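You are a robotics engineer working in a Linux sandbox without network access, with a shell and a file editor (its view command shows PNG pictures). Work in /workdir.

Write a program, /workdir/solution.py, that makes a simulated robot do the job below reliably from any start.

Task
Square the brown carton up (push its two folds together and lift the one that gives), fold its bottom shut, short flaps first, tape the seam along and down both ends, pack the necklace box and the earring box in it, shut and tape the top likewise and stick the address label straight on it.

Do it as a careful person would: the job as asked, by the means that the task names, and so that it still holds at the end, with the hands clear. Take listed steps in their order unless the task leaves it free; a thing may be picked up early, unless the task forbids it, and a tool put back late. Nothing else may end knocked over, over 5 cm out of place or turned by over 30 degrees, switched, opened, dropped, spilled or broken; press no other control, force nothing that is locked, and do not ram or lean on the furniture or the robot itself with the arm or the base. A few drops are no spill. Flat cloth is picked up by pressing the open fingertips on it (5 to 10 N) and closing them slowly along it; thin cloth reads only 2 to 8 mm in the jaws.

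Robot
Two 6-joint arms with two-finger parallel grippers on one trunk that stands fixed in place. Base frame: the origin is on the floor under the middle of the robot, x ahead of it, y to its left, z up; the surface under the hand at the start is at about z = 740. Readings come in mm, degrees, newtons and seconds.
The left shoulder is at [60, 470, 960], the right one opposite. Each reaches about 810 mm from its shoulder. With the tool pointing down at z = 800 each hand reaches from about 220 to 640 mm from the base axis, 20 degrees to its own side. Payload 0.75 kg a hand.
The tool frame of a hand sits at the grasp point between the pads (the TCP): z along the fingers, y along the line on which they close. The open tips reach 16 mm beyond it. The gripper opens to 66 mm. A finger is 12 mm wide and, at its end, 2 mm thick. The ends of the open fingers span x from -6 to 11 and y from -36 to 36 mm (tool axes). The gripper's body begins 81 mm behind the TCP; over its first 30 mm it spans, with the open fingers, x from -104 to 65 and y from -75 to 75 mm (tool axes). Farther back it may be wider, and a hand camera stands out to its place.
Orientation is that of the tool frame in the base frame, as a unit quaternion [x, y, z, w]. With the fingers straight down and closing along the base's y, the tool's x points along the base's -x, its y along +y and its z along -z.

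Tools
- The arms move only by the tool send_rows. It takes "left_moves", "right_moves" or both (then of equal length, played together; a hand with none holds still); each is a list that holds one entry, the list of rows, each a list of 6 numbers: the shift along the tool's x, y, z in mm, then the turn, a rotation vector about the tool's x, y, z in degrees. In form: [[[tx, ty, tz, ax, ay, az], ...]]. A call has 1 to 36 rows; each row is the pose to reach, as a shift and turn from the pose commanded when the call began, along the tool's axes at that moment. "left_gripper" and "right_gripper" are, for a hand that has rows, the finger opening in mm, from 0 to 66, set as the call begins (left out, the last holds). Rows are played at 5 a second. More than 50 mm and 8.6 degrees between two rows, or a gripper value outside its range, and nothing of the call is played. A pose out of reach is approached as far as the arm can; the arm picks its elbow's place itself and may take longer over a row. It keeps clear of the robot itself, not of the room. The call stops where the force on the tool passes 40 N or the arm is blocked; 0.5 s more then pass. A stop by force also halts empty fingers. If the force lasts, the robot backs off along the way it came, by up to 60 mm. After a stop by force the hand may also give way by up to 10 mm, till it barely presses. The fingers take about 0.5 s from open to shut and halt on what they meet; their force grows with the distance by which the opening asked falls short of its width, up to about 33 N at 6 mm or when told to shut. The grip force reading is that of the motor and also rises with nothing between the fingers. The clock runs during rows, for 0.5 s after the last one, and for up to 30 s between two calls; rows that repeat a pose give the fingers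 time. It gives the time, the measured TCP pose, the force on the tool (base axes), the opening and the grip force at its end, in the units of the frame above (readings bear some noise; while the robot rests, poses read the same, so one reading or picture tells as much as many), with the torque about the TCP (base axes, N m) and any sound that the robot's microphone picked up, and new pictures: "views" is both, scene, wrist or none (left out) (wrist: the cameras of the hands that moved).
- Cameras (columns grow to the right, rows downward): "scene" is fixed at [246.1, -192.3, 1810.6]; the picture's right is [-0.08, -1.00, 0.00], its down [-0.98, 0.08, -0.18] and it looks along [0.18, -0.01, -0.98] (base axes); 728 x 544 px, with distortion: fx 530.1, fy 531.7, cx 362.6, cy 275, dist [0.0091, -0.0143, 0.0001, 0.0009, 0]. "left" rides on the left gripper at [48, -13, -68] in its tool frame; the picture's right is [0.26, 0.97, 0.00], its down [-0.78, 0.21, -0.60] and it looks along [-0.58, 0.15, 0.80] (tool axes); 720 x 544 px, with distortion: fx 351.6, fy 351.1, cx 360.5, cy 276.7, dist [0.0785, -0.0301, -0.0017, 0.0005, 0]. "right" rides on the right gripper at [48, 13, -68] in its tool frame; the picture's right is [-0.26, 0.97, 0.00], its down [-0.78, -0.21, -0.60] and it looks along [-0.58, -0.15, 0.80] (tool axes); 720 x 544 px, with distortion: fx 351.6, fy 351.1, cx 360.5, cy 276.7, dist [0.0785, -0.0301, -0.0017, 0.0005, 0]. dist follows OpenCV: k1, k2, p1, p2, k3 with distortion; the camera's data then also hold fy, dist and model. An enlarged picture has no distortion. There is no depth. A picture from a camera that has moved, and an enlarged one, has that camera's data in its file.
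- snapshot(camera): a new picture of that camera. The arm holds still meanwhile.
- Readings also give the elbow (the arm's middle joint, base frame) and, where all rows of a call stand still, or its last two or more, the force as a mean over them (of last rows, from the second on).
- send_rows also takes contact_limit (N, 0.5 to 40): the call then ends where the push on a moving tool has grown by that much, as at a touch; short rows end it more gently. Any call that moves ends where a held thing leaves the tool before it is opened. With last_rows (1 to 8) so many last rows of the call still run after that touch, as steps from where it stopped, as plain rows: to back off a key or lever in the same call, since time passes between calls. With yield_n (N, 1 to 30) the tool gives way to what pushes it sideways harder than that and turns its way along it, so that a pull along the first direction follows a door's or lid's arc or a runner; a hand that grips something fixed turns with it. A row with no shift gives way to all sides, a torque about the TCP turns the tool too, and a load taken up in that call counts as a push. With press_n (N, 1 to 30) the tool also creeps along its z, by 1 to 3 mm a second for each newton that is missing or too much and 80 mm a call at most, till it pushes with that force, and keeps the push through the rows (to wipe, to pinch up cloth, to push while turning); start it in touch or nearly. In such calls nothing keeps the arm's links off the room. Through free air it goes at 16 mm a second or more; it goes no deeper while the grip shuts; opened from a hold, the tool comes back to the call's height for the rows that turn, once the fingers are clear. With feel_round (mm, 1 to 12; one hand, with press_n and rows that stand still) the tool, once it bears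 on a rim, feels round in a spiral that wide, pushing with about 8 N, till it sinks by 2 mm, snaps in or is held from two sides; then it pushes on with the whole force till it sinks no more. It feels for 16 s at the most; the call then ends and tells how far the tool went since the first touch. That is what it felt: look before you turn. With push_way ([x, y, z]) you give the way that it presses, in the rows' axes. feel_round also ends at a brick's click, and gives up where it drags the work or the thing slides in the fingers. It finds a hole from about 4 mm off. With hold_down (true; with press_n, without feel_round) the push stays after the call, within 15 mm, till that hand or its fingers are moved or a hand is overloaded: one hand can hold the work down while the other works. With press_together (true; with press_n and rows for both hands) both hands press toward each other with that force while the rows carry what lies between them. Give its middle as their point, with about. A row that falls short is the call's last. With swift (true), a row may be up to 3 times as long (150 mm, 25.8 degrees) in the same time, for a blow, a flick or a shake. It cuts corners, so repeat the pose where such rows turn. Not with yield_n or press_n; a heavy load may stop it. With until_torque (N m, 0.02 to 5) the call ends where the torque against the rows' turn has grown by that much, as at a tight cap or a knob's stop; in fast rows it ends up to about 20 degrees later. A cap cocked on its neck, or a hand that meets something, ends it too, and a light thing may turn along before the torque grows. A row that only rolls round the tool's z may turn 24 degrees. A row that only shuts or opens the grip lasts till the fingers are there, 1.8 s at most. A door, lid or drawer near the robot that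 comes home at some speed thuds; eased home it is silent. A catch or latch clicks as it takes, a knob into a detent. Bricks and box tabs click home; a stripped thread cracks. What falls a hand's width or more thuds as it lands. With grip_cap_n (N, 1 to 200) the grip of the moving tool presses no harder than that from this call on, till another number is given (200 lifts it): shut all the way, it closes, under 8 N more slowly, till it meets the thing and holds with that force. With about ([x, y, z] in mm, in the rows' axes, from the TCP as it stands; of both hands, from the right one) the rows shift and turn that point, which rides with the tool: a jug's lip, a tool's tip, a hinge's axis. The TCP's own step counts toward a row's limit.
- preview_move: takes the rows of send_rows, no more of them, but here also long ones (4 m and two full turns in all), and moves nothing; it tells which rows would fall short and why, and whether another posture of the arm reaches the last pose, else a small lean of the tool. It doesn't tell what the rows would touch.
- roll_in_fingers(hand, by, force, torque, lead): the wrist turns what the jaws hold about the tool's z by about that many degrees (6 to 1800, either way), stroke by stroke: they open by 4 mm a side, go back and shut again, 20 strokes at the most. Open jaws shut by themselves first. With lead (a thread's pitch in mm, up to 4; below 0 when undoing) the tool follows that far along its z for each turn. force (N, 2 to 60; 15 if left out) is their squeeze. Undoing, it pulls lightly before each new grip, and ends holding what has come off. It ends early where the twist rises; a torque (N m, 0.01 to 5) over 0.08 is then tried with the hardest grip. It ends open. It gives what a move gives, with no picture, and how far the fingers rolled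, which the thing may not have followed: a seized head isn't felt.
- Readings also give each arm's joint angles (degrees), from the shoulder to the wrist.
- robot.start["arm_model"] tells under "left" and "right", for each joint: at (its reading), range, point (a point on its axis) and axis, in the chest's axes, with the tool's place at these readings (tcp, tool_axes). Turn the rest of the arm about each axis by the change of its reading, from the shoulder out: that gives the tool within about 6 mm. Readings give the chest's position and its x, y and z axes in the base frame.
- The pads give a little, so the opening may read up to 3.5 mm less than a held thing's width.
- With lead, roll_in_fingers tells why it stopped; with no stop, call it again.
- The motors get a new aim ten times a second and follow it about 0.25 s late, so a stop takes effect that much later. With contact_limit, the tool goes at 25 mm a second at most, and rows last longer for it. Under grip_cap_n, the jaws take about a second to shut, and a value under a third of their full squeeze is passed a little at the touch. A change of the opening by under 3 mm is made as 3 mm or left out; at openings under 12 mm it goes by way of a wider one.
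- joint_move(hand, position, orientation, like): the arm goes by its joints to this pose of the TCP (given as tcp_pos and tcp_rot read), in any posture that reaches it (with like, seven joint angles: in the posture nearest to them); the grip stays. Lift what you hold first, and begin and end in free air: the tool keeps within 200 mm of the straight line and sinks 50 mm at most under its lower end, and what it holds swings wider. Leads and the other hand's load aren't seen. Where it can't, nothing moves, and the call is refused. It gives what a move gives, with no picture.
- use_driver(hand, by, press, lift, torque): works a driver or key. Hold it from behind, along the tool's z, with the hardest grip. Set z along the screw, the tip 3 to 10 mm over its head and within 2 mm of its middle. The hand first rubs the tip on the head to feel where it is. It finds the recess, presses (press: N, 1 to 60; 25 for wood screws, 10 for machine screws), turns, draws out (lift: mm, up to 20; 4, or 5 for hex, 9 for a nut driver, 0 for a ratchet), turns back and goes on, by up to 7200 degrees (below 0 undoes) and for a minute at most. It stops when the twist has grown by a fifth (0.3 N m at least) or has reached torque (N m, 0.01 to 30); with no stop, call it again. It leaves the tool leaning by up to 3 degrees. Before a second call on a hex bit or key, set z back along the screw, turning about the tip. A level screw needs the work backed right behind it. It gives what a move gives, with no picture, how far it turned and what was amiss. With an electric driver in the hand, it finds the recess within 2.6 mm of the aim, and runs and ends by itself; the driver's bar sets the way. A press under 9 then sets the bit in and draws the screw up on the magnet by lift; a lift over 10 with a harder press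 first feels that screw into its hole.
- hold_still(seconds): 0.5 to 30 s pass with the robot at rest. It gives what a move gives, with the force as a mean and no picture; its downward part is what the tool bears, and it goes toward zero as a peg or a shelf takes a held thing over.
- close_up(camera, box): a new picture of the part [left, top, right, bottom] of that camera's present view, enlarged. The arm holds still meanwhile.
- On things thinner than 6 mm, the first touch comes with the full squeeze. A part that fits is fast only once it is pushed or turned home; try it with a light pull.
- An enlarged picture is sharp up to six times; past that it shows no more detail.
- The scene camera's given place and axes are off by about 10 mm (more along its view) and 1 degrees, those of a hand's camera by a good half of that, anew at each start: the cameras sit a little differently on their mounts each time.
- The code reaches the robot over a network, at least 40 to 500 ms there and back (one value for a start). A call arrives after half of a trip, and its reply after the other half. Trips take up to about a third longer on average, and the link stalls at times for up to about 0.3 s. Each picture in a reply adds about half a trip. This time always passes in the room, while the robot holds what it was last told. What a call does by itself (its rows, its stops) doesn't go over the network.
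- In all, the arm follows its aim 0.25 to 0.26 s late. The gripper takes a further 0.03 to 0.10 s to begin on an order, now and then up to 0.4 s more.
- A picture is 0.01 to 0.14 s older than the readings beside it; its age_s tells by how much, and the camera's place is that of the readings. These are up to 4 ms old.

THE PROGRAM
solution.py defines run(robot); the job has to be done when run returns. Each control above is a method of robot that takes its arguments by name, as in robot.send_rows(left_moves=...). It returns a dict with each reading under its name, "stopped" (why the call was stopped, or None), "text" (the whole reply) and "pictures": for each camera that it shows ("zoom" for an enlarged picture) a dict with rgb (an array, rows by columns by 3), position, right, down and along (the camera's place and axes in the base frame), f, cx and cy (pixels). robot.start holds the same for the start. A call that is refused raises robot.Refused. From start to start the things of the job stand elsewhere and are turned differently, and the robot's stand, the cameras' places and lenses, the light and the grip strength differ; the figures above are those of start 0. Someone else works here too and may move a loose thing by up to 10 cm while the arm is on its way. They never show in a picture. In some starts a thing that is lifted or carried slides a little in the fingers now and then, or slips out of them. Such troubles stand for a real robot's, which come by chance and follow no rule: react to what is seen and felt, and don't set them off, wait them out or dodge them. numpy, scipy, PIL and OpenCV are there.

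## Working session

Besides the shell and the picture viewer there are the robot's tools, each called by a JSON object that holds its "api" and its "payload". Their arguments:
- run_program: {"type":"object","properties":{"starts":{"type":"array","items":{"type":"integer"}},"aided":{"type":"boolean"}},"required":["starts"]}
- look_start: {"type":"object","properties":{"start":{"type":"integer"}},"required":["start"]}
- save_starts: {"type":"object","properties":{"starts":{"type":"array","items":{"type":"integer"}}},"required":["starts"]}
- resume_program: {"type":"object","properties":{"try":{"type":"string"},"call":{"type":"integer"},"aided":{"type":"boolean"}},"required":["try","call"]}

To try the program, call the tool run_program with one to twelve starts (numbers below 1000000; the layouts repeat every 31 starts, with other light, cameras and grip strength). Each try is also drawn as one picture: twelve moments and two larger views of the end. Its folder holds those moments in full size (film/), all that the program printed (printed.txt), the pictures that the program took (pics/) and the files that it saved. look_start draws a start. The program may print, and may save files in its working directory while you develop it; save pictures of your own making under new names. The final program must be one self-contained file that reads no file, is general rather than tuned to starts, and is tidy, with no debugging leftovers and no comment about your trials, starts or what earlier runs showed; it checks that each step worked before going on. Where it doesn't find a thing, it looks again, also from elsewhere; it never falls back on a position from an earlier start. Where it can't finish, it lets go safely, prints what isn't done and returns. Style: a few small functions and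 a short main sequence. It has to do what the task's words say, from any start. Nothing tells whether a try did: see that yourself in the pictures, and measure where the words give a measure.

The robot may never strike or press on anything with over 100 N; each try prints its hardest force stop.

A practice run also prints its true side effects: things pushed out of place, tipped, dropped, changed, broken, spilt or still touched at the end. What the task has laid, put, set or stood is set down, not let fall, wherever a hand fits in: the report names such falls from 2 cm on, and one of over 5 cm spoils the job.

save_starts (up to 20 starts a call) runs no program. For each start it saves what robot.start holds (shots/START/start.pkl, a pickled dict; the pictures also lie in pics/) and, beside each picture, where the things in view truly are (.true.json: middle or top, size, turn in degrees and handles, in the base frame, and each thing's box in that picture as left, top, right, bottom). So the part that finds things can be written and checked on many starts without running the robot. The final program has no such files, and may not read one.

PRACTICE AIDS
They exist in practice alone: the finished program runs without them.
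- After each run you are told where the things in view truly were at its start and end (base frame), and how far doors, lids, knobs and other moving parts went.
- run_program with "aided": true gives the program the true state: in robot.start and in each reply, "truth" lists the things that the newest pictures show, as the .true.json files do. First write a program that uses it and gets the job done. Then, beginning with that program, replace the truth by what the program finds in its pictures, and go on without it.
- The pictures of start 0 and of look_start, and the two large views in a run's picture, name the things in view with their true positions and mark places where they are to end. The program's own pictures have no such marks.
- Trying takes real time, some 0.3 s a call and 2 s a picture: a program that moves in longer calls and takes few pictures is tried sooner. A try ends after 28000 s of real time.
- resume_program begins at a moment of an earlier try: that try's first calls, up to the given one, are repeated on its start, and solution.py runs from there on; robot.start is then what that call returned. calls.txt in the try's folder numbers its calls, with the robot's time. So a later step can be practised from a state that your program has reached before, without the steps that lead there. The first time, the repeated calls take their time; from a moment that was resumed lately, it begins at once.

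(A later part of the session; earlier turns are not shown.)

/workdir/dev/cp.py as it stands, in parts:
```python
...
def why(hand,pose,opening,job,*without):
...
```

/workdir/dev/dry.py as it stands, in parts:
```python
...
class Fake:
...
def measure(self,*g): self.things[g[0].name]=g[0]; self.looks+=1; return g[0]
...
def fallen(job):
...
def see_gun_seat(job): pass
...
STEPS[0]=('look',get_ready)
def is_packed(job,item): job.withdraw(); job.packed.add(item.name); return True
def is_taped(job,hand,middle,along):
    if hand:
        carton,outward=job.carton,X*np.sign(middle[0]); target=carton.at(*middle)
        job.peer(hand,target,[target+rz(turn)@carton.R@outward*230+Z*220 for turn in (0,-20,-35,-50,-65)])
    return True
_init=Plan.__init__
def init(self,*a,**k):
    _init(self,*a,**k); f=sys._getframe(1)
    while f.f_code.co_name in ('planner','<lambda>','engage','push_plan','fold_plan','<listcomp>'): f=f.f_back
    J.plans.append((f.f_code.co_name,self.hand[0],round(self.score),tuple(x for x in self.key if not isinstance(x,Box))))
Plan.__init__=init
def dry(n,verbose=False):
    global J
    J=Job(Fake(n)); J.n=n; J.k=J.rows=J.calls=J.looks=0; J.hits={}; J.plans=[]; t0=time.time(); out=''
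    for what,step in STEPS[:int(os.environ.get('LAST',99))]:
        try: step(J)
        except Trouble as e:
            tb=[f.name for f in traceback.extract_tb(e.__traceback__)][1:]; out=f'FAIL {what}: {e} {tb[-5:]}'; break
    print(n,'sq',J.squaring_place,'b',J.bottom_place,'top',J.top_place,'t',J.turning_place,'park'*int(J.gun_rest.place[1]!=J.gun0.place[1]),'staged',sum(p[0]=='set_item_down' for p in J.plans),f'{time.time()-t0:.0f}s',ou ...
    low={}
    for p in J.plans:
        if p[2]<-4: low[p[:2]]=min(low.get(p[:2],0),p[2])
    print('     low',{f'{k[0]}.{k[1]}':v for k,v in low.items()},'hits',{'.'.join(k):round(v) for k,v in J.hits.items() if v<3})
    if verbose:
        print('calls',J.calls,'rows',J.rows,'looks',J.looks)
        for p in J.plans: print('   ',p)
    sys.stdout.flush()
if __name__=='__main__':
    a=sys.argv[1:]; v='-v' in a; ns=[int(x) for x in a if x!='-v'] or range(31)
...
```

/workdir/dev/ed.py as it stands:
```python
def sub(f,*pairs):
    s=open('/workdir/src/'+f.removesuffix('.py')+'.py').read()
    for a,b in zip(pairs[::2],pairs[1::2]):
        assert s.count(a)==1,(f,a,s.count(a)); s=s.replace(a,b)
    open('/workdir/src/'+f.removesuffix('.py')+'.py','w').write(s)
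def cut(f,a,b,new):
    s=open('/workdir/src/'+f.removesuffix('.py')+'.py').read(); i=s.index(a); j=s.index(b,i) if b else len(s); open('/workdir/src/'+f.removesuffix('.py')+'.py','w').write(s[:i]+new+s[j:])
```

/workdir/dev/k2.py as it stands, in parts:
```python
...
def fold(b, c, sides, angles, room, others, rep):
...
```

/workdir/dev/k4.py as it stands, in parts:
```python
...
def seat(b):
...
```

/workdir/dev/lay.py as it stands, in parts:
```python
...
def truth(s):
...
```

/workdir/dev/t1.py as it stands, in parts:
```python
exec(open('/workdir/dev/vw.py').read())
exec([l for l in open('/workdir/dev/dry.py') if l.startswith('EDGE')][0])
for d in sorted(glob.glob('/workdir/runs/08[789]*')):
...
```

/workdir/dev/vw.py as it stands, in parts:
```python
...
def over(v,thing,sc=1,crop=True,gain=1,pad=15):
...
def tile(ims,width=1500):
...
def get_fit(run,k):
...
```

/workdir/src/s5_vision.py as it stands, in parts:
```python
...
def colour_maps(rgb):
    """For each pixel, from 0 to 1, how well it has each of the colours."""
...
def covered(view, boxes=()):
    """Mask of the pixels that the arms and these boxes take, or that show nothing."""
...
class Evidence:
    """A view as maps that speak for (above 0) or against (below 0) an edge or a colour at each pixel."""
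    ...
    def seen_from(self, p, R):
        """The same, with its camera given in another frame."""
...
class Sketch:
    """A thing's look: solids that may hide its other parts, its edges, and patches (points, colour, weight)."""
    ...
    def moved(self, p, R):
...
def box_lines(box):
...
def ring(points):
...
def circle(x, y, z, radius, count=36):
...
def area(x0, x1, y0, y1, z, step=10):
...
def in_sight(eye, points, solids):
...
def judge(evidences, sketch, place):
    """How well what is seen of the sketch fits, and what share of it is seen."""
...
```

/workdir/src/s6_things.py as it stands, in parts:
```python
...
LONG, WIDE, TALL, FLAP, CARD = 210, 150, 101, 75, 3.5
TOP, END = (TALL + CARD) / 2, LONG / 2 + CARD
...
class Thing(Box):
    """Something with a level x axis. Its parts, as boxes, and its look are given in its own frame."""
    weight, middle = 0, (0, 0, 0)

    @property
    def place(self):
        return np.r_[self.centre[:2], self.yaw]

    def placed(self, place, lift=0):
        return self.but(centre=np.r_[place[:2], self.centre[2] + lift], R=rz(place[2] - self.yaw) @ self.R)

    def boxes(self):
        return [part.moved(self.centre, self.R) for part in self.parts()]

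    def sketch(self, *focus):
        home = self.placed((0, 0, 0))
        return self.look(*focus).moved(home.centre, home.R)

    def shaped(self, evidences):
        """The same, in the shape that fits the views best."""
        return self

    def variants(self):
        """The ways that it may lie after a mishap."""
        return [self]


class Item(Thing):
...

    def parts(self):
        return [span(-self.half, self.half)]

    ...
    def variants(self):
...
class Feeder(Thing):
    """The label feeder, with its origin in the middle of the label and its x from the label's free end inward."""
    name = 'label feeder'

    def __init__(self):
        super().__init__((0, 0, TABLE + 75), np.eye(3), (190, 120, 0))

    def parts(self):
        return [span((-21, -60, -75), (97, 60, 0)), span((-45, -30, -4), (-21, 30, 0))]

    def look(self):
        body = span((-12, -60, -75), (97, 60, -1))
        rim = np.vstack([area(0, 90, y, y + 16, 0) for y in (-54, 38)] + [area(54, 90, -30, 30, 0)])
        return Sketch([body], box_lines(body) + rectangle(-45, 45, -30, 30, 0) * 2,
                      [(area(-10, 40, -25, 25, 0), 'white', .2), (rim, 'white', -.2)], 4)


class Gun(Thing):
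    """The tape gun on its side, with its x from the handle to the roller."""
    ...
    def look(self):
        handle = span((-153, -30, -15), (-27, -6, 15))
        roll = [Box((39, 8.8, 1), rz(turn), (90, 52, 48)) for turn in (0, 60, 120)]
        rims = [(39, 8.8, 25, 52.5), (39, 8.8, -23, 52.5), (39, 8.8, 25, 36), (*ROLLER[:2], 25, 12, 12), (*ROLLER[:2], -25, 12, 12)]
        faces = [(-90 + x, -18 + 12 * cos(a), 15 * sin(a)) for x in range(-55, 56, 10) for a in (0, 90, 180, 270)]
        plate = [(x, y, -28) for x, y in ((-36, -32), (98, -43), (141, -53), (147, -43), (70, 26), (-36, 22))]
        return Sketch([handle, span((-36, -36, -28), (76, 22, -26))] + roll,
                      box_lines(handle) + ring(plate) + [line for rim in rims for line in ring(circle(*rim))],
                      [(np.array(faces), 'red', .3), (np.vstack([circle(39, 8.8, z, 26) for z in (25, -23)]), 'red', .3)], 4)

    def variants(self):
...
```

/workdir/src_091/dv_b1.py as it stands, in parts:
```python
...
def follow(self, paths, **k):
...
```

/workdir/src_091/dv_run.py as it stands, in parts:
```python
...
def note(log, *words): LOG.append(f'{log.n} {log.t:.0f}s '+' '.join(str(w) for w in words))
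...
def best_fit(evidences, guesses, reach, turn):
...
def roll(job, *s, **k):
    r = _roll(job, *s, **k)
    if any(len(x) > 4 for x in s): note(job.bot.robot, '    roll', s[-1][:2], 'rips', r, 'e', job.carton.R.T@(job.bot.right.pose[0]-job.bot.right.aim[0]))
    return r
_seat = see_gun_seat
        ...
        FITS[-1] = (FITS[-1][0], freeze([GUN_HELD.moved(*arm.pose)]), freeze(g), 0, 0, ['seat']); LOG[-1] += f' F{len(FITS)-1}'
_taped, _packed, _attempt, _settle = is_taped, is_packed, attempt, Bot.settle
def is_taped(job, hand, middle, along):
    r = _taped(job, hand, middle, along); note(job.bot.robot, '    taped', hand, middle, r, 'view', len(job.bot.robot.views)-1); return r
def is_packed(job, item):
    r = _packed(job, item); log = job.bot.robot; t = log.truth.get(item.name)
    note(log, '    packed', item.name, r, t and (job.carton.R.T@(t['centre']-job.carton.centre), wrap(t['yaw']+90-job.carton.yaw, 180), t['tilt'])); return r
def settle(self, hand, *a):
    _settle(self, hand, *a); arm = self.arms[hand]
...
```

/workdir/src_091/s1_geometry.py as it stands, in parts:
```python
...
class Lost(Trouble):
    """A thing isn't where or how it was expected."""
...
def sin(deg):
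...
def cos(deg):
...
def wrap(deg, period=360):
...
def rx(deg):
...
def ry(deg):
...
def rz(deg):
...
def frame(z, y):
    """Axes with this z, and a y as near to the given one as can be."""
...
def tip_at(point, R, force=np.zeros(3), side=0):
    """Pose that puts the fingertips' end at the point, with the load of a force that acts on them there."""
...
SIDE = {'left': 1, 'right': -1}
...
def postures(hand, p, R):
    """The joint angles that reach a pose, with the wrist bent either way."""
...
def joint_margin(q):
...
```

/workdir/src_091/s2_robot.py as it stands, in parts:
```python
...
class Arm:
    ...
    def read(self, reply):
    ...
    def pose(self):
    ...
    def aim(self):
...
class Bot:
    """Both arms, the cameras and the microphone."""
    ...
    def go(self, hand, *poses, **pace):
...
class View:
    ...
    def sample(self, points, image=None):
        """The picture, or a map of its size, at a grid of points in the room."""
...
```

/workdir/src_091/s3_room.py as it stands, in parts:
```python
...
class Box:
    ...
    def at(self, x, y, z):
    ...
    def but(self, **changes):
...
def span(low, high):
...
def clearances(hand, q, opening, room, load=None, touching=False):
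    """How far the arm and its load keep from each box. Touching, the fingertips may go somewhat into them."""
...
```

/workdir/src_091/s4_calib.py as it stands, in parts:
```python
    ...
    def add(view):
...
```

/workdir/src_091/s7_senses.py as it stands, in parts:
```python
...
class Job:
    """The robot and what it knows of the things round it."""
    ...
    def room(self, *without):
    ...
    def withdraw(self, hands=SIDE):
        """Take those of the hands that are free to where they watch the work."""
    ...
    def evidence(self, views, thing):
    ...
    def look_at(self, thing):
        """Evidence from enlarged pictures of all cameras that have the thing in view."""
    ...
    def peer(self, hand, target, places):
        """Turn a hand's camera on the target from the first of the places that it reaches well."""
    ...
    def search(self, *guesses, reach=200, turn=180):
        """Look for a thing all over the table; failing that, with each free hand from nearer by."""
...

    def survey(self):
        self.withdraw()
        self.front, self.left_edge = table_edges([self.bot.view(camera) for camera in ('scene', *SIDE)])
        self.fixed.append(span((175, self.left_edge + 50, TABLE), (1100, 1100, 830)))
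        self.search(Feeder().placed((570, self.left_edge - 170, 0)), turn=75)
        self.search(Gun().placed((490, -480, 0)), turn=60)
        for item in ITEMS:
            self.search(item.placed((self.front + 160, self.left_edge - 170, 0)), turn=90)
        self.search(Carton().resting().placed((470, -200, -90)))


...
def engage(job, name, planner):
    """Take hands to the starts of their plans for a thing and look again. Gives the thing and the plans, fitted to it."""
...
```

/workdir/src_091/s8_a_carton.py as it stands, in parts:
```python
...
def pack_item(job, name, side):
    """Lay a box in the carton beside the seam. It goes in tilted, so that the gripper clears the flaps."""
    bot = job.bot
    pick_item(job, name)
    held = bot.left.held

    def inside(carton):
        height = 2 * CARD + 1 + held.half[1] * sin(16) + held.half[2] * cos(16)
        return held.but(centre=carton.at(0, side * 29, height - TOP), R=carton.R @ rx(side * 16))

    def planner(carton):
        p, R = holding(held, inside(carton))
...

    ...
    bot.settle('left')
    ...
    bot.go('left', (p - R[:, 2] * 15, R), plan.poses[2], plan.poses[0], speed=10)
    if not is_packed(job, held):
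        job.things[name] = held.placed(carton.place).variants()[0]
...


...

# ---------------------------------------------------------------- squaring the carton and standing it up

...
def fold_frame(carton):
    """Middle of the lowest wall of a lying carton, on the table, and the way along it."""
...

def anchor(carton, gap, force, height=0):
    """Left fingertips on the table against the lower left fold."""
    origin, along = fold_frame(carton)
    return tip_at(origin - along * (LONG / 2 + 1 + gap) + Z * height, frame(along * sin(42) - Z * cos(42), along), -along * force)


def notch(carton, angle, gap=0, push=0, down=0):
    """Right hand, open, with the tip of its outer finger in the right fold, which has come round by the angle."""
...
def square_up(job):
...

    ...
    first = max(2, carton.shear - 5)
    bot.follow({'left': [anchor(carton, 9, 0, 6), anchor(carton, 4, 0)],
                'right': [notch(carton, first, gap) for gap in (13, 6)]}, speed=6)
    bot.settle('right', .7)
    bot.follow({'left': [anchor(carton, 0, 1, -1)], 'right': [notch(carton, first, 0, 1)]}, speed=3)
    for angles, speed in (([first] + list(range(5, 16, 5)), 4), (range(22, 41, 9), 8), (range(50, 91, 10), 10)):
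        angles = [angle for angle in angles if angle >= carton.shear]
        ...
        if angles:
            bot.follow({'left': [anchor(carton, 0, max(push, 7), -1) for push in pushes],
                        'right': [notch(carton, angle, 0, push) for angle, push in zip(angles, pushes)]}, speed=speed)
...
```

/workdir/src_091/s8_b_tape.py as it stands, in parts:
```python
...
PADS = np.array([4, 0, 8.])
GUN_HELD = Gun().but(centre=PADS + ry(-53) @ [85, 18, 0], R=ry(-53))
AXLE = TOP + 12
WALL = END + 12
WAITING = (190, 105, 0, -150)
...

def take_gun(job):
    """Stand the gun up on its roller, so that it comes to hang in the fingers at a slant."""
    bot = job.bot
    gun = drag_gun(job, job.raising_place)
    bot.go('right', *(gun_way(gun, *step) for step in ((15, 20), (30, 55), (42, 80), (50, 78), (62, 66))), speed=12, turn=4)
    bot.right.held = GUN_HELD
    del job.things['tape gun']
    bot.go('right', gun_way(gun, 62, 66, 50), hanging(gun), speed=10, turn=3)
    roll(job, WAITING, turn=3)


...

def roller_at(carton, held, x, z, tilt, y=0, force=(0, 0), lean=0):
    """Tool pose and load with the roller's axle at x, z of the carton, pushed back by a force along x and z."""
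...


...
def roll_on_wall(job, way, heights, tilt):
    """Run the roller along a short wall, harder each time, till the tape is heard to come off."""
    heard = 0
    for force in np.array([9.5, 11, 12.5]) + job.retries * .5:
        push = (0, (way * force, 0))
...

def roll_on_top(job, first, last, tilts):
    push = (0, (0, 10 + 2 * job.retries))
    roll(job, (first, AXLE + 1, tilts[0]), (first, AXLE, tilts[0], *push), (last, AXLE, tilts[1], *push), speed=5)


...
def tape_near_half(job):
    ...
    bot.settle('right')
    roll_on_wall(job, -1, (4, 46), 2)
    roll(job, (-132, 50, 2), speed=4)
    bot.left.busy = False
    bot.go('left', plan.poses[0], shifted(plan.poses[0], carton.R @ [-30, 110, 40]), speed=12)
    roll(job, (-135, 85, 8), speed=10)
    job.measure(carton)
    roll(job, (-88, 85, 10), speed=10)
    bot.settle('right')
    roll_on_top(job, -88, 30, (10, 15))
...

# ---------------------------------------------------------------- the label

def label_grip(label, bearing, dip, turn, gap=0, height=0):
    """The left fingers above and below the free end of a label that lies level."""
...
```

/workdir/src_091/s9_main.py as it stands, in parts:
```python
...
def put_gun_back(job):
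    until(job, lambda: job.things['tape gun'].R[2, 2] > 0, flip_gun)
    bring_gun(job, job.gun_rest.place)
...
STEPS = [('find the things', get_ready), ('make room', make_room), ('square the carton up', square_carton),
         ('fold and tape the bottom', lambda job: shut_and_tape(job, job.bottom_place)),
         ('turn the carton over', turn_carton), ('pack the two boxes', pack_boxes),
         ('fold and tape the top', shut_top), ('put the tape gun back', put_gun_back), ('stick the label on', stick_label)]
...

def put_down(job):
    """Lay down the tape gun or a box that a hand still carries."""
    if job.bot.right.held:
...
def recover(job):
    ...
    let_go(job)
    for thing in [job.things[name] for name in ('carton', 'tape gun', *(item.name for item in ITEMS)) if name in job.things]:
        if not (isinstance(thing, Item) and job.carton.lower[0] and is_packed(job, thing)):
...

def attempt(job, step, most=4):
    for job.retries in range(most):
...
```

```bash
cd /workdir && (OMP_NUM_THREADS=1 python3 dev/ev.py box 091_start27 091_start22 091_start4 091_start15 091_start1 > /tmp/o1 2>&1 &  OMP_NUM_THREADS=1 python3 dev/ev.py gun 091_start3 091_start7 091_start4 091_start15 091_start27 > /tmp/o2 2>&1; wait; cat /tmp/o1 /tmp/o2)
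```

```text
091_start27 8 shift [ 6.1 -1.9] rms old 31.8 new 1.9 q min 0.34 med 0.81 1.7s each
   51 e<pick_item q0.34 [-2.  3.] 
091_start22 16 shift [ 0.3 -0.1] rms old 6.3 new 2.4 q min 0.69 med 0.84 1.6s each
   7 s<survey q0.69 [1. 4.] 
   64 p<pack_item q0.71 [ 0. -6.] 
091_start4 13 shift [-1.6  5.6] rms old 6.4 new 3.0 q min 0.36 med 0.65 1.6s each
   48 e<pick_item q0.63 [-1. -4.] 
   55 r<recover q0.36 [5. 2.] 
   56 e<pick_item q0.59 [-2. -4.] 
   60 e<pick_item q0.38 [-0.  2.] 
091_start15 7 shift [ 0.7 -2.5] rms old 2.2 new 2.0 q min 0.70 med 0.89 1.5s each
091_start1 12 shift [4.4 5.2] rms old 1.8 new 1.7 q min 0.33 med 0.77 1.8s each
   12 e<pick_item q0.68 [-3.  3.] 
   56 p<pack_item q0.33 [ 0. -2.] 
091_start3 6 shift [-2.5 -4.5] rms old 2.7 new 1.3 q min 0.36 med 0.52 4.5s each
   19 e<drag_gun q0.38 [-2.  0.]  t176
   24 e<drag_gun q0.36 [-0. -0.]  t176
   29 e<drag_gun q0.36 [-0. -0.]  t176
091_start7 7 shift [-11.7  -2.6] rms old 1.9 new 1.7 q min 0.61 med 0.65 6.4s each
091_start4 4 shift [3.4 4.2] rms old 1.6 new 1.6 q min 0.68 med 0.69 5.7s each
091_start15 5 shift [-10.5  -2.1] rms old 4.2 new 4.3 q min 0.60 med 0.63 5.3s each
   10 e<drag_gun q0.68 [3. 5.] 
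   44 e<drag_gun q0.60 [4. 7.] 
091_start27 3 shift [-3.2 -1.5] rms old 0.9 new 0.7 q min 0.68 med 0.69 6.6s each
```

```bash
cd /workdir && cat > /tmp/a.py <<'E'
exec(open('/workdir/dev/vw.py').read())
ims=[]
for run,ks in (('091_start4',[55,60]),('091_start1',[56])):
    for k in ks:
        vs,g,r=get_fit(run,k); E=[Evidence(v) for v in vs]; th=best_fit(E,g,110,35)
        print(run,k,r.name,[(v.camera,np.round(judge([e],th.sketch(),th.place),2)) for v,e in zip(vs,E)])
        ims+=[over(v,th,.6,gain=1,pad=30) for v in vs]
tile(ims,1400)
E
python3 /tmp/a.py
```

```text
091_start4 55 earring box [('right', array([-0.,  1.])), ('scene', array([0.7, 1. ]))]
091_start4 60 earring box [('right', array([0.1, 1. ])), ('left', array([0.7, 0.7])), ('scene', array([0.7, 0.3]))]
091_start1 56 earring box [('right', array([0. , 0.7])), ('left', array([0.5, 1. ])), ('scene', array([0.5, 0.2]))]
```

View /workdir/pics/a.png

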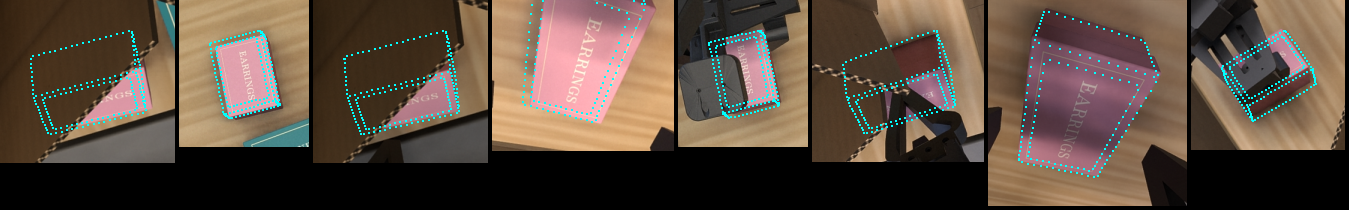

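```bash
cd /workdir && cat > /tmp/e.py <<'E'
exec(open('dev/ed.py').read())
sub('s6_things', """        return Sketch([handle, span((-36, -36, -28), (76, 22, -26))] + roll,
                      box_lines(handle) + ring(plate) + [line for rim in rims for line in ring(circle(*rim))],
                      [(np.array(faces), 'red', .3), (np.vstack([circle(39, 8.8, z, 26) for z in (25, -23)]), 'red', .3)], 4)
""", """        sketch = Sketch([handle, span((-36, -36, -28), (76, 22, -26))] + roll,
                        box_lines(handle) + ring(plate) + [line for rim in rims for line in ring(circle(*rim))],
                        [(np.array(faces), 'red', .3), (np.vstack([circle(39, 8.8, z, 26) for z in (25, -23)]), 'red', .3)], 4)
        return sketch.moved(Z * 2, ry(4)) if self.upside_down else sketch
""", """    def parts(self):
        return [span((-153, -30""", """    @property
    def upside_down(self):
        return self.R[2, 2] < -.9

    def parts(self):
        return [span((-153, -30""")
sub('s9_main', "lambda: job.things['tape gun'].R[2, 2] > 0,", "lambda: not job.things['tape gun'].upside_down,")
# packing
cut('s8_a_carton', "    if not is_packed(job, held):", "# ---------------------------------------------------------------- squaring", '''    job.withdraw()
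    find_item(job, held.placed(job.measure(carton).place))
    if name not in job.packed:
        raise Lost(f'the {name} is not in the carton')


def shows_on_floor(job, colour):
    """Whether a fair patch of the colour is seen inside the carton."""
    carton = job.carton
    floor = carton.centre + area(-90, 90, -60, 60, 2 * CARD + 30 - TOP, 4) @ carton.R.T
    for view in (evidence.view for evidence in job.look_at(carton)):
        points = floor[in_sight(view.eye[0], floor, carton.boxes())]
        if len(points) and (view.sample(points[None], colour_maps(view.rgb)[colour]) > .8).sum() * 16 > 700:
            return True
    return False


def find_item(job, item):
    """See whether a box lies in the carton, or else where."""
    open_top = job.carton.lower[0]
    if not (open_top and shows_on_floor(job, item.colour)):
        inside = job.find(item).seen_from(job.carton.centre, job.carton.R).centre
        if not open_top or (np.abs(inside) > job.carton.half).any():
            return
    job.packed.add(item.name)
    job.things.pop(item.name, None)


''')
sub('s6_things', "x", "x") if 0 else None
sub('s7_senses', """    def survey(self):""", """    def find(self, thing):
        \"\"\"Look for a thing that may have moved or fallen.\"\"\"
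        try:
            return self.measure(*thing.variants())
        except Lost:
            return self.search(*thing.variants(), reach=300)

    def survey(self):""")
cut('s9_main', "    for thing in [job.things[name] for name in ('carton'", "    put_down(job)\n    if job.gun_home", """    for name in ('carton', 'tape gun'):
        if name in job.things:
            job.find(job.things[name])
    for item in [thing for thing in job.things.values() if isinstance(thing, Item)]:
        find_item(job, item)
""")
sub('s9_main', "def attempt(job, step, most=4):", "def attempt(job, step, most=6):")
# squaring
sub('s8_a_carton', '''def anchor(carton, gap, force, height=0):
    """Left fingertips on the table against the lower left fold."""
    origin, along = fold_frame(carton)
    return tip_at(origin - along * (LONG / 2 + 1 + gap) + Z * height, frame(along * sin(42) - Z * cos(42), along), -along * force)
''', '''def anchor(carton, gap, force, height=0):
    """Left fingertips against the lower left fold. While they push, they also bear on the table."""
    origin, along = fold_frame(carton)
    way = rz(12) @ along
    return tip_at(origin - along * (LONG / 2 + 1 + gap) + Z * (height + 1), frame(way - Z, way), Z * 4 * (force > 0) - along * force)
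''', """    bot.follow({'left': [anchor(carton, 9, 0, 6), anchor(carton, 4, 0)],
                'right': [notch(carton, first, gap) for gap in (13, 6)]}, speed=6)
    bot.settle('right', .7)
    bot.follow({'left': [anchor(carton, 0, 1, -1)], 'right': [notch(carton, first, 0, 1)]}, speed=3)
""", """    bot.follow({'left': [anchor(carton, 10, 0, 8), anchor(carton, 9, .1)],
                'right': [notch(carton, first, gap) for gap in (13, 6)]}, speed=6)
    bot.settle('right', .7)
    bot.follow({'left': [anchor(carton, 0, 4)], 'right': [notch(carton, first, 0, 1)]}, speed=3)
""", "anchor(carton, 0, max(push, 7), -1) for push", "anchor(carton, 0, max(push, 7)) for push")
# tape
sub('s8_b_tape', '''def roller_at(''', '''def seat_gun(job):
    """Where the gun waits, see its seat. If it hangs too crosswise to resist prying, tip the hand till it swings in."""
    arm = job.bot.right
    job.withdraw()
    see_gun_seat(job)
    for friction in (18, 24, 30):
        slant = np.degrees(np.arccos(arm.held.R[2, 0]))
        if slant < 38.5:
            return
        p, R = arm.aim
        axis = job.carton.R
        job.bot.go('right', (p, axis @ rx(34 - slant - friction) @ axis.T @ R), (p, R), turn=3)
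        see_gun_seat(job)
        roll(job, WAITING, turn=3)


def roller_at(''',
"""    push = (0, (0, 10 + 2 * job.retries))
    roll(job, (first, AXLE + 1, tilts[0]), (first, AXLE, tilts[0], *push), (last, AXLE, tilts[1], *push), speed=5)
""", """    \"\"\"Land the roller, learn from the arm's give how far the gun stands out, and run it along the seam.\"\"\"
    arm, push = job.bot.right, 10 + min(job.retries, 3)
    roll(job, (first, AXLE + 8, tilts[0]), speed=8)
    for force in (5, push, push, push):
        roll(job, (first, AXLE, tilts[0], 0, (0, force)), speed=5)
        early = arm.pose[0][2] - arm.aim[0][2] - 2
        if abs(early) > 4:
            arm.held = arm.held.moved(arm.held.R[:, 0] * early, np.eye(3))
        elif force == push:
            break
    roll(job, (last, AXLE, tilts[1], 0, (0, push)), speed=5)
""",
"for force in np.array([9.5, 11, 12.5]) + job.retries * .5:", "for force in np.array([9.5, 11, 12.5]) + min(job.retries, 3) * .7:",
"""    take_gun(job)
    roll(job, (50, 100, 20, -90), (15, 95, 25), turn=3)
    see_gun_seat(job)
    roll_on_top(job, 15, 102, (25, 28))
    roll(job, (104, AXLE + 4, 30), (WALL + 2, AXLE + 2, 42), (WALL + 6, 46, 50), speed=6, turn=3)
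    roll_on_wall(job, 1, (46, 2), 50)
""", """    take_gun(job)
    seat_gun(job)
    roll(job, (50, 100, 20, -90), (15, 95, 25), turn=3)
    roll_on_top(job, 15, 100, (25, 28))
    high = (42, 47, 37)[job.retries % 3]
    roll(job, (102, AXLE + 5, 30), (WALL + 4, AXLE + 3, 42), (WALL + 7, high, 50), speed=6, turn=3)
    roll_on_wall(job, 1, (high, 0), 50)
""",
"""    job.withdraw()
    see_gun_seat(job)
    carton, plan = engage(job, 'carton', lambda carton: [steady""", """    seat_gun(job)
    carton, plan = engage(job, 'carton', lambda carton: [steady""",
"""    roll_on_wall(job, -1, (4, 46), 2)
    roll(job, (-132, 50, 2), speed=4)
""", """    roll_on_wall(job, -1, (2, 53), 2)
    roll(job, (-134, 55, 2), speed=4)
""",
"""    roll(job, (-135, 85, 8), speed=10)
    job.measure(carton)
    roll(job, (-88, 85, 10), speed=10)
""", """    roll(job, (-135, 100, 8), speed=10)
    job.withdraw()
    with suppress(Lost):
        job.measure(carton)
    roll(job, (-88, 100, 10), speed=10)
""")
cut('s8_b_tape', "def is_taped(", "# ---------------------------------------------------------------- the label", '''def is_taped(carton, views, middle, along):
    """Whether tape is seen all along a stretch of the seam, given by its middle and half its run in the carton's frame."""
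    points = carton.centre + (middle + np.multiply.outer(np.linspace(-1, 1, 9), along)[:, None]
                              + np.multiply.outer([-52, -44, 44, 52, -13, 13], Y)) @ carton.R.T

    def rows(view):
        warmth = np.log(view.sample(points, cv2.GaussianBlur(view.rgb, (0, 0), 1)) + 15.) @ [1, 0, -1]
        in_view = view.sample(points, (~covered(view)).astype(np.uint8)).all(1)
        return in_view & (warmth[:, 4:].min(1) > np.median(warmth[:, :4], 1) + .2)

    return np.any([rows(view) for view in views], 0).all()


def bare_ends(job):
    """The halves of the seam, 1 the far and -1 the near one, that lack tape on top or down their wall."""
    carton, bare = job.carton, []
    if not carton.shut:
        return [1, -1]
    job.withdraw()
    views = [job.bot.view(camera) for camera in ('scene', *SIDE)]
    for way, hand in ((1, 'right'), (-1, 'left')):
        wall = np.array([way * END, 0, 28])
        job.peer(hand, carton.at(*wall), [carton.at(*wall) + rz(turn) @ carton.R @ X * way * 230 + Z * 220 for turn in (0, -20, -35, -50, -65)])
        views.append(job.bot.view(hand))
        if not (is_taped(carton, views, np.array([way * 48, 0, TOP]), X * 48) and is_taped(carton, views[-1:], wall, Z * 16)):
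            bare.append(way)
    return bare


''')
sub('dv_run', """_taped, _packed, _attempt, _settle = is_taped, is_packed, attempt, Bot.settle
def is_taped(job, hand, middle, along):
    r = _taped(job, hand, middle, along); note(job.bot.robot, '    taped', hand, middle, r, 'view', len(job.bot.robot.views)-1); return r
def is_packed(job, item):
    r = _packed(job, item); log = job.bot.robot; t = log.truth.get(item.name)
    note(log, '    packed', item.name, r, t and (job.carton.R.T@(t['centre']-job.carton.centre), wrap(t['yaw']+90-job.carton.yaw, 180), t['tilt'])); return r
""", """_taped, _packed, _attempt, _settle = is_taped, find_item, attempt, Bot.settle
def is_taped(carton, views, middle, along):
    r = _taped(carton, views, middle, along); note(THE_LOG, '    taped', middle, r, 'view', views[-1].index); return r
def find_item(job, item):
    _packed(job, item); log = job.bot.robot; t = log.truth.get(item.name)
    note(log, '    packed', item.name, item.name in job.packed, t and (job.carton.R.T@(t['centre']-job.carton.centre), round(wrap(t['yaw']+90-job.carton.yaw, 180)), t['tilt']))
""", """    if any(len(x) > 4 for x in s): note(job.bot.robot, '    roll', s[-1][:2], 'rips', r, 'e', job.carton.R.T@(job.bot.right.pose[0]-job.bot.right.aim[0]))
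""", """    if any(len(x) > 4 for x in s): note(job.bot.robot, '    roll', s[-1][:2], 'rips', r, 'e', job.carton.R.T@(job.bot.right.pose[0]-job.bot.right.aim[0]), 'op', job.bot.right.opening)
""")
E
python3 /tmp/e.py && ./mks && OMP_NUM_THREADS=1 python3 dev/ev.py gun 091_start3; cat dev/dry.py
```

```text
091_start3 6 shift [-1.2 -3.5] rms old 3.4 new 2.2 q min 0.53 med 0.62 4.2s each
   29 e<drag_gun q0.53 [4. 2.]  t176
import os,sys,glob,pickle,time,traceback
for f in sorted(glob.glob('/workdir/src/s[0-9]_*.py')): exec(compile(open(f).read(),f,'exec'))
np.set_printoptions(precision=0, suppress=True, linewidth=200)
L=pickle.load(open('/workdir/dev/layouts.pkl','rb'))
EDGE={0:(250,250),1:(250,300),2:(250,300),3:(250,250),4:(250,300),5:(250,300),6:(250,300),7:(200,350),8:(250,300),9:(300,250),10:(300,350),11:(350,350),12:(300,300),13:(300,250),14:(250,300),15:(200,350),16:(300,350),17:(250,300),18:(250,300),19:(300,300),20:(300,250),21:(300,200),22:(250,400),23:(300,250),24:(250,350),25:(250,350),26:(300,250),27:(250,400),28:(250,300),29:(300,400),30:(250,300)}
GUNS={1:(435,-432,17),8:(486,-464,2),23:(569,-560,5),7:(424,-465,16),28:(457,-449,7),17:(483,-457,9),2:(480,-460,5),4:(480,-460,5),5:(470,-460,5),9:(530,-520,5),30:(480,-460,5),15:(440,-450,10),3:(470,-500,10)}
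class Fake:
    Refused=OSError
    def __init__(s,n): s.start=pickle.load(open(f'/workdir/shots/{n}/start.pkl','rb'))
def play(self,commands,grips=None,**o):
    for h,c in commands.items(): a=self.arms[h]; a.q=a.goal; a.command=c[-1]; J.rows+=len(c)/len(commands)
    for h,o in (grips or {}).items():
        fn=sys._getframe(2).f_code.co_name; self.arms[h].opening=o if o else {'pick_item':48,'drag_gun':22,'move_by_flap':3}.get(fn,0)
    J.calls+=1
    if 'roll' in (sys._getframe(3).f_code.co_name,): self.sounds+=['rip']*3
Bot.play=play
def jump(self,hand,q=None): a=self.arms[hand]; a.goal=a.q=a.q if q is None else q; a.command=a.aim
Bot.jump=jump; Bot.wait=lambda s,t:None
_order=Arm.order
def order(self,q,load=np.zeros(6)):
    r=_order(self,q,load); J.k+=1
    if J.k%2==0 and J.things:
        fs=[]; f=sys._getframe(1)
        while f: fs.append(f.f_code.co_name); f=f.f_back
        fn=next((n for n in fs if n not in ('order','follow','go','<dictcomp>','<listcomp>','together','roll','dab','swing','settle')),'?')
        if fn!='travel':
            ld=skin(self.cargo()) if self.held else None
            groups={n:t.boxes() for n,t in J.things.items()}; groups['fixed']=J.fixed; groups['mate']=bulk(J.bot.arms[other(self.hand)])
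            for n,b in groups.items():
                if n=='carton' and (fn not in ('tape_far_half','tape_near_half','roll_on_wall','roll_on_top','take_gun','put_gun_down','drag_gun','flip_gun','peel_label','lay_label','press_label','rise','pick_item','set_item_down')): continue
                if n=='mate' and len(sys._getframe(1).f_locals.get('steps') or sys._getframe(2).f_locals.get('steps') or [])>1: continue
                if n in ('necklace box','earring box') and fn=='pick_item' or n=='tape gun' and fn in ('take_gun','put_gun_down','drag_gun','flip_gun','rise'): continue
                c=clearances(self.hand,q,self.opening,b,None if n=='carton' and 'roll' in fs or n=='fixed' and fn in('put_gun_down','take_gun','set_item_down','pick_item') else ld,True).min()
                k=(fn,self.hand[0],n[:6]); J.hits[k]=min(J.hits.get(k,99),c+(5 if fn=='rise' else 0))
    return r
Arm.order=order
def measure(self,*g): self.things[g[0].name]=g[0]; self.looks+=1; return g[0]
_drag=drag_flat
def drag_flat(job,*a):
    job.hits['sweep',]=clearance(blend(job.carton,job.squaring_place,np.linspace(.1,1,10)),job.room('carton')[len(SURROUNDINGS):]); _drag(job,*a)
_slide=drag_gun
def drag_gun(job,place,*a):
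    job.hits['gunsweep',]=min(job.hits.get(('gunsweep',),99),clearance(blend(job.things['tape gun'],place,np.linspace(.1,1,10)),job.room('tape gun')[len(SURROUNDINGS):])); return _slide(job,place,*a)
def fallen(job):
    for pl in ((450,-330,170),(520,-420,-80),(400,-560,100)):
        job.things['tape gun']=Gun().but(R=rx(180)).placed(pl); put_gun_back(job)
if os.environ.get('FLIP'): STEPS[2:]=[('flip',fallen)]
Job.measure=measure
def see_gun_seat(job): pass
def get_ready(job):
    l=L[job.n]
    for h in SIDE: job.bot.jump(h,WATCH[h])
    job.front,job.left_edge=EDGE[job.n][0]-5,EDGE[job.n][1]
    lf=l['leaflet']; job.leaflet=Box((lf[0]+20,lf[1],873),leaflet_axes(lf[2]),(500,305,10)); job.fixed+=[job.leaflet,span((175,job.left_edge+50,TABLE),(1100,1100,830))]
    gun=job.gun0=Gun().placed(GUNS.get(job.n,l['gun']))
    for t in (Feeder().placed(l['feeder']),gun,ITEMS[0].placed(l['necklace']),ITEMS[1].placed(l['earring']),Carton().resting().placed(l['carton'])): job.things[t.name]=t
STEPS[0]=('look',get_ready)
def is_packed(job,item): job.withdraw(); job.packed.add(item.name); return True
def is_taped(job,hand,middle,along):
    if hand:
        carton,outward=job.carton,X*np.sign(middle[0]); target=carton.at(*middle)
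        job.peer(hand,target,[target+rz(turn)@carton.R@outward*230+Z*220 for turn in (0,-20,-35,-50,-65)])
    return True
_init=Plan.__init__
def init(self,*a,**k):
    _init(self,*a,**k); f=sys._getframe(1)
    while f.f_code.co_name in ('planner','<lambda>','engage','push_plan','fold_plan','<listcomp>'): f=f.f_back
    J.plans.append((f.f_code.co_name,self.hand[0],round(self.score),tuple(x for x in self.key if not isinstance(x,Box))))
Plan.__init__=init
def dry(n,verbose=False):
    global J
    J=Job(Fake(n)); J.n=n; J.k=J.rows=J.calls=J.looks=0; J.hits={}; J.plans=[]; t0=time.time(); out=''
    for what,step in STEPS[:int(os.environ.get('LAST',99))]:
        try: step(J)
        except Trouble as e:
            tb=[f.name for f in traceback.extract_tb(e.__traceback__)][1:]; out=f'FAIL {what}: {e} {tb[-5:]}'; break
    print(n,'sq',J.squaring_place,'b',J.bottom_place,'top',J.top_place,'t',J.turning_place,'park'*int(J.gun_rest.place[1]!=J.gun0.place[1]),'staged',sum(p[0]=='set_item_down' for p in J.plans),f'{time.time()-t0:.0f}s',out)
    low={}
    for p in J.plans:
        if p[2]<-4: low[p[:2]]=min(low.get(p[:2],0),p[2])
    print('     low',{f'{k[0]}.{k[1]}':v for k,v in low.items()},'hits',{'.'.join(k):round(v) for k,v in J.hits.items() if v<3})
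    if verbose:
        print('calls',J.calls,'rows',J.rows,'looks',J.looks)
        for p in J.plans: print('   ',p)
    sys.stdout.flush()
if __name__=='__main__':
    a=sys.argv[1:]; v='-v' in a; ns=[int(x) for x in a if x!='-v'] or range(31)
    if len(ns)>2:
        import multiprocessing as mp
        with mp.Pool(2) as p: p.map(dry,ns,1)
    else:
        for n in ns: dry(n,v)
```

```bash
cd /workdir && python3 - <<'E'
s=open('dev/dry.py').read()
i=s.index('def is_packed'); j=s.index('_init=Plan')
s=s[:i]+'''def find_item(job,item): job.packed.add(item.name)
def is_taped(*a): return True
Bot.view=lambda *a: None
def see_gun_seat(job):
    arm=job.bot.right; arm.held=GUN_HELD
    if os.environ.get('NOD') and sys._getframe(1).f_locals.get('friction',0)<30: arm.held=Gun().but(centre=PADS + ry(-42) @ [85, 18, 0], R=ry(-42))
'''+s[j:]
open('dev/dry.py','w').write(s)
E
time NOD=1 OMP_NUM_THREADS=1 python3 dev/dry.py 2>&1 | cut -c1-210 | sed -e 's/\. / /g; s/\.\]/]/g; s/  */ /g' | paste - - | sort -n | sed -e "s/'//g" -e 's/ b \[.*staged/ st/' | cut -c1-230
```

```text
Still running in the background as job /tmp/bash_jobs.1000/b1d2aee606a4 (pid 14107).
```

```bash
cat /tmp/bash_jobs.1000/b1d2aee606a4/stdout | sed -e 's/ sq \[/ [/; s/ low {}//; s/ hits {}//' | cut -c1-200; cat /tmp/bash_jobs.1000/b1d2aee606a4/stderr | head
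```

```text
0 [ 465 -270 -90] st 2 93s 	 low {drag_flat.l: -21} hits {peel_label.l.carton: -2, lay_label.l.carton: -1}
1 [ 465 -220 -90] st 2 53s 	 hits {sweep: 3, peel_label.l.carton: -2, lay_label.l.carton: -1}
2 [ 465 -200 -90] st 1 51s 	 hits {peel_label.l.carton: -2, lay_label.l.carton: -1}
3 [ 465 -260 -90] st 1 55s 	 hits {peel_label.l.carton: -2, lay_label.l.carton: -2}
4 [ 465 -230 -90] st 1 53s 	 hits {lay_label.l.carton: -1}
5 [ 465 -280 -90] st 1 54s 	 hits {peel_label.l.fixed: 2, lay_label.l.carton: -1}
6 [ 465 -200 -90] st 1 51s 	 hits {lay_label.l.carton: -2}
7 [ 465 -200 -90] st 1 55s 	 low {peel_label.l: -7} hits {peel_label.l.fixed: -1, lay_label.l.carton: -2}
8 [ 465 -290 -90] st 2 59s 	 low {clasp.l: -9} hits {clasp.l.label : -5, peel_label.l.fixed: 1, lay_label.l.carton: -2}
9 [ 465 -250 -90] st 1 49s 	 low {drag_flat.l: -22} hits {peel_label.l.carton: -1, lay_label.l.carton: -2}
10 [439 -87 -81] st 1 45s 	 hits {peel_label.l.fixed: 2, lay_label.l.carton: -1}
11 [ 480 -129 -85] st 1 41s 	 hits {lay_label.l.carton: -1}
12 [ 465 -250 -90] st 1 47s 	 hits {lay_label.l.carton: -1}
13 [ 431 -233 -87] st 2 53s 	 low {pick_item.l: -7} hits {pick_item.l.label : 2, lay_label.l.carton: -2}
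14 [ 465 -200 -90] st 1 45s 	 hits {lay_label.l.carton: -1}
15 [ 465 -200 -90] st 1 44s 	 hits {lay_label.l.carton: -2}
16 [ 465 -230 -90] st 1 52s 	 hits {lay_label.l.carton: -2}
17 [ 465 -200 -90] st 2 45s 	 hits {lay_label.l.carton: -2}
18 [ 465 -260 -90] st 1 42s 	 hits {lay_label.l.carton: -1}
19 [ 430 -177 -84] st 2 50s 	 hits {lay_label.l.carton: -1}
20 [ 465 -210 -90] st 2 50s 	 hits {lay_label.l.carton: -1}
21 [ 450 -290 -60] st 1 69s 	 low {drag_flat.l: -11, square_up.l: -21} hits {square_up.l.fixed: -12, peel_label.l.carton: -2, lay_label.l.carton: -1}
22 [ 465 -200 -90] st 1 48s FAIL stick the label on: the left hand has no room to work [peel_label, engage, planner, init, __init_	
23 [ 465 -280 -90] st 2 52s 	 hits {lay_label.l.carton: -2}
24 [ 465 -220 -90] st 0 50s 	 hits {lay_label.l.carton: -1}
25 [ 450 -220 -90] st 1 52s 	 hits {lay_label.l.carton: -1}
26 [ 465 -220 -90] st 2 60s 	 low {pick_item.l: -6} hits {peel_label.l.carton: 0, lay_label.l.carton: -1}
27 [ 425 -141 -83] st 1 47s 	 hits {lay_label.l.carton: -2}
28 [ 465 -200 -90] st 2 52s 	 hits {peel_label.l.carton: 0, lay_label.l.carton: -2}
29 [ 465 -200 -90] st 1 48s 	 hits {peel_label.l.carton: -1, lay_label.l.carton: -1}
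30 [ 436 -195 -80] st 1 1s FAIL square the carton up: the left hand has no room to work [square_up, engage, planner, init, __i	

real	13m18.109s
user	25m23.924s
sys	0m19.895s
```

```bash
cd /workdir && cat > /tmp/a.py <<'E'
import sys; sys.argv=['x']
__name__='x'
exec(open('/workdir/dev/dry.py').read())
s=open('/workdir/dev/cp.py').read(); exec(s[s.index('def why'):])
def setup(n,last):
    global J
    J=Job(Fake(n)); J.n=n; J.k=J.rows=J.calls=J.looks=0; J.hits={}; J.plans=[]
    for what,step in STEPS[:last]: step(J)
    print(n,{k:t.place for k,t in J.things.items()},J.front,J.left_edge,J.leaflet.centre,J.squaring_place)
for n in (30,21):
    setup(n,2); c=J.carton.placed(J.squaring_place)
    for p in (anchor(c,20,0,50),anchor(c,9,0)): why('left',p,0,J,'carton')
for n in (22,7):
    setup(n,1); f=J.things['label feeder']
    for b in (-45,-30,-15,0,15,30):
        for back in ((40,0),(0,0)):
            p=label_grip(f,b,15,90,*back); qs=postures('left',*p[:2])
            print(b,back,[(q.round(),round(joint_margin(q)),round(clearances('left',q,30,J.room(),None,True).min())) for q in qs[:1]])
E
OMP_NUM_THREADS=1 python3 /tmp/a.py | sed -e 's/array//g; s/\. / /g; s/  */ /g' | cut -c1-220; python3 - <<'E'
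import pickle
L=pickle.load(open('/workdir/dev/layouts.pkl','rb'))
print([(n,[round(x) for x in L[n]['feeder']]) for n in range(31)])
E
```

```text
30 {'label feeder': ([538., 160., 0.]), 'tape gun': ([ 495., -625., 0.]), 'earring box': ([419., 248., 165.]), 'carton': ([ 436., -195., -80.]), 'necklace box': ([325., 240., -90.])} 245 300 [ 774 -176 873.] [ 436 -195 -
[ 53 35 104 108 11 151.] margin 24 {'label feeder': 103, 'tape gun': 588, 'earring box': 120, 'necklace box': 71} fixed [ 48 67 332 311 171.]
[ 53 35 104 -72 -11 -29.] margin 35 {'label feeder': 103, 'tape gun': 588, 'earring box': 120, 'necklace box': 71} fixed [ 48 67 332 311 171.]
[ 54 44 101 128 13 131.] margin 26 {'label feeder': 103, 'tape gun': 576, 'earring box': 119, 'necklace box': 59} fixed [ 31 17 330 293 158.]
[ 54 44 101 -52 -13 -49.] margin 26 {'label feeder': 103, 'tape gun': 576, 'earring box': 119, 'necklace box': 59} fixed [ 31 17 330 293 158.]
21 {'label feeder': ([522., -11., -13.]), 'tape gun': ([ 545., -725., -0.]), 'earring box': ([ 521., 131., -104.]), 'carton': ([ 454., -325., -85.]), 'necklace box': ([395., 150., -45.])} 295 200 [ 823 -229 873.] [ 450 -
[ 72 49 75 -52 22 -23.] margin 21 {'label feeder': 143, 'tape gun': 587, 'earring box': 226, 'necklace box': 172} fixed [ 20 67 404 437 158.]
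[ 72 49 75 128 -22 157.] margin 18 {'label feeder': 143, 'tape gun': 587, 'earring box': 226, 'necklace box': 172} fixed [ 20 67 404 437 158.]
[ 72 57 69 -57 20 -17.] margin 13 {'label feeder': 130, 'tape gun': 571, 'earring box': 220, 'necklace box': 164} fixed [-12 17 398 419 146.]
[ 72 57 69 123 -20 163.] margin 12 {'label feeder': 130, 'tape gun': 571, 'earring box': 220, 'necklace box': 164} fixed [-12 17 398 419 146.]
[(0, [564, 72, 30]), (1, [578, 132, 25]), (2, [605, 146, 27]), (3, [602, 91, 10]), (4, [524, 168, 15]), (5, [482, 121, -4]), (6, [574, 155, 8]), (7, [501, 226, -32]), (8, [477, 121, -24]), (9, [602, 90, -7]), (10, [616, 221, -27]), (11, [647, 123, -5]), (12, [605, 92, -5]), (13, [573, 146, 2]), (14, [552, 175, 21]), (15, [520, 235, 1]), (16, [607, 109, 35]), (17, [528, 178, 23]), (18, [552, 115, 14]), (19, [574, 158, 11]), (20, [612, 126, 13]), (21, [522, -11, -13]), (22, [568, 312, -34]), (23, [542, 64, -2]), (24, [543, 224, 14]), (25, [551, 129, -12]), (26, [573, 122, 14]), (27, [514, 252, -30]), (28, [586, 148, 21]), (29, [591, 161, 27]), (30, [538, 160, 0])]Traceback (most recent call last):
  File "/tmp/a.py", line 14, in <module>
    setup(n,1); f=J.things['label feeder']
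    ~~~~~^^^^^
  File "/tmp/a.py", line 9, in setup
    print(n,{k:t.place for k,t in J.things.items()},J.front,J.left_edge,J.leaflet.centre,J.squaring_place)
                                                                                         ^^^^^^^^^^^^^^^^
AttributeError: 'Job' object has no attribute 'squaring_place'
```

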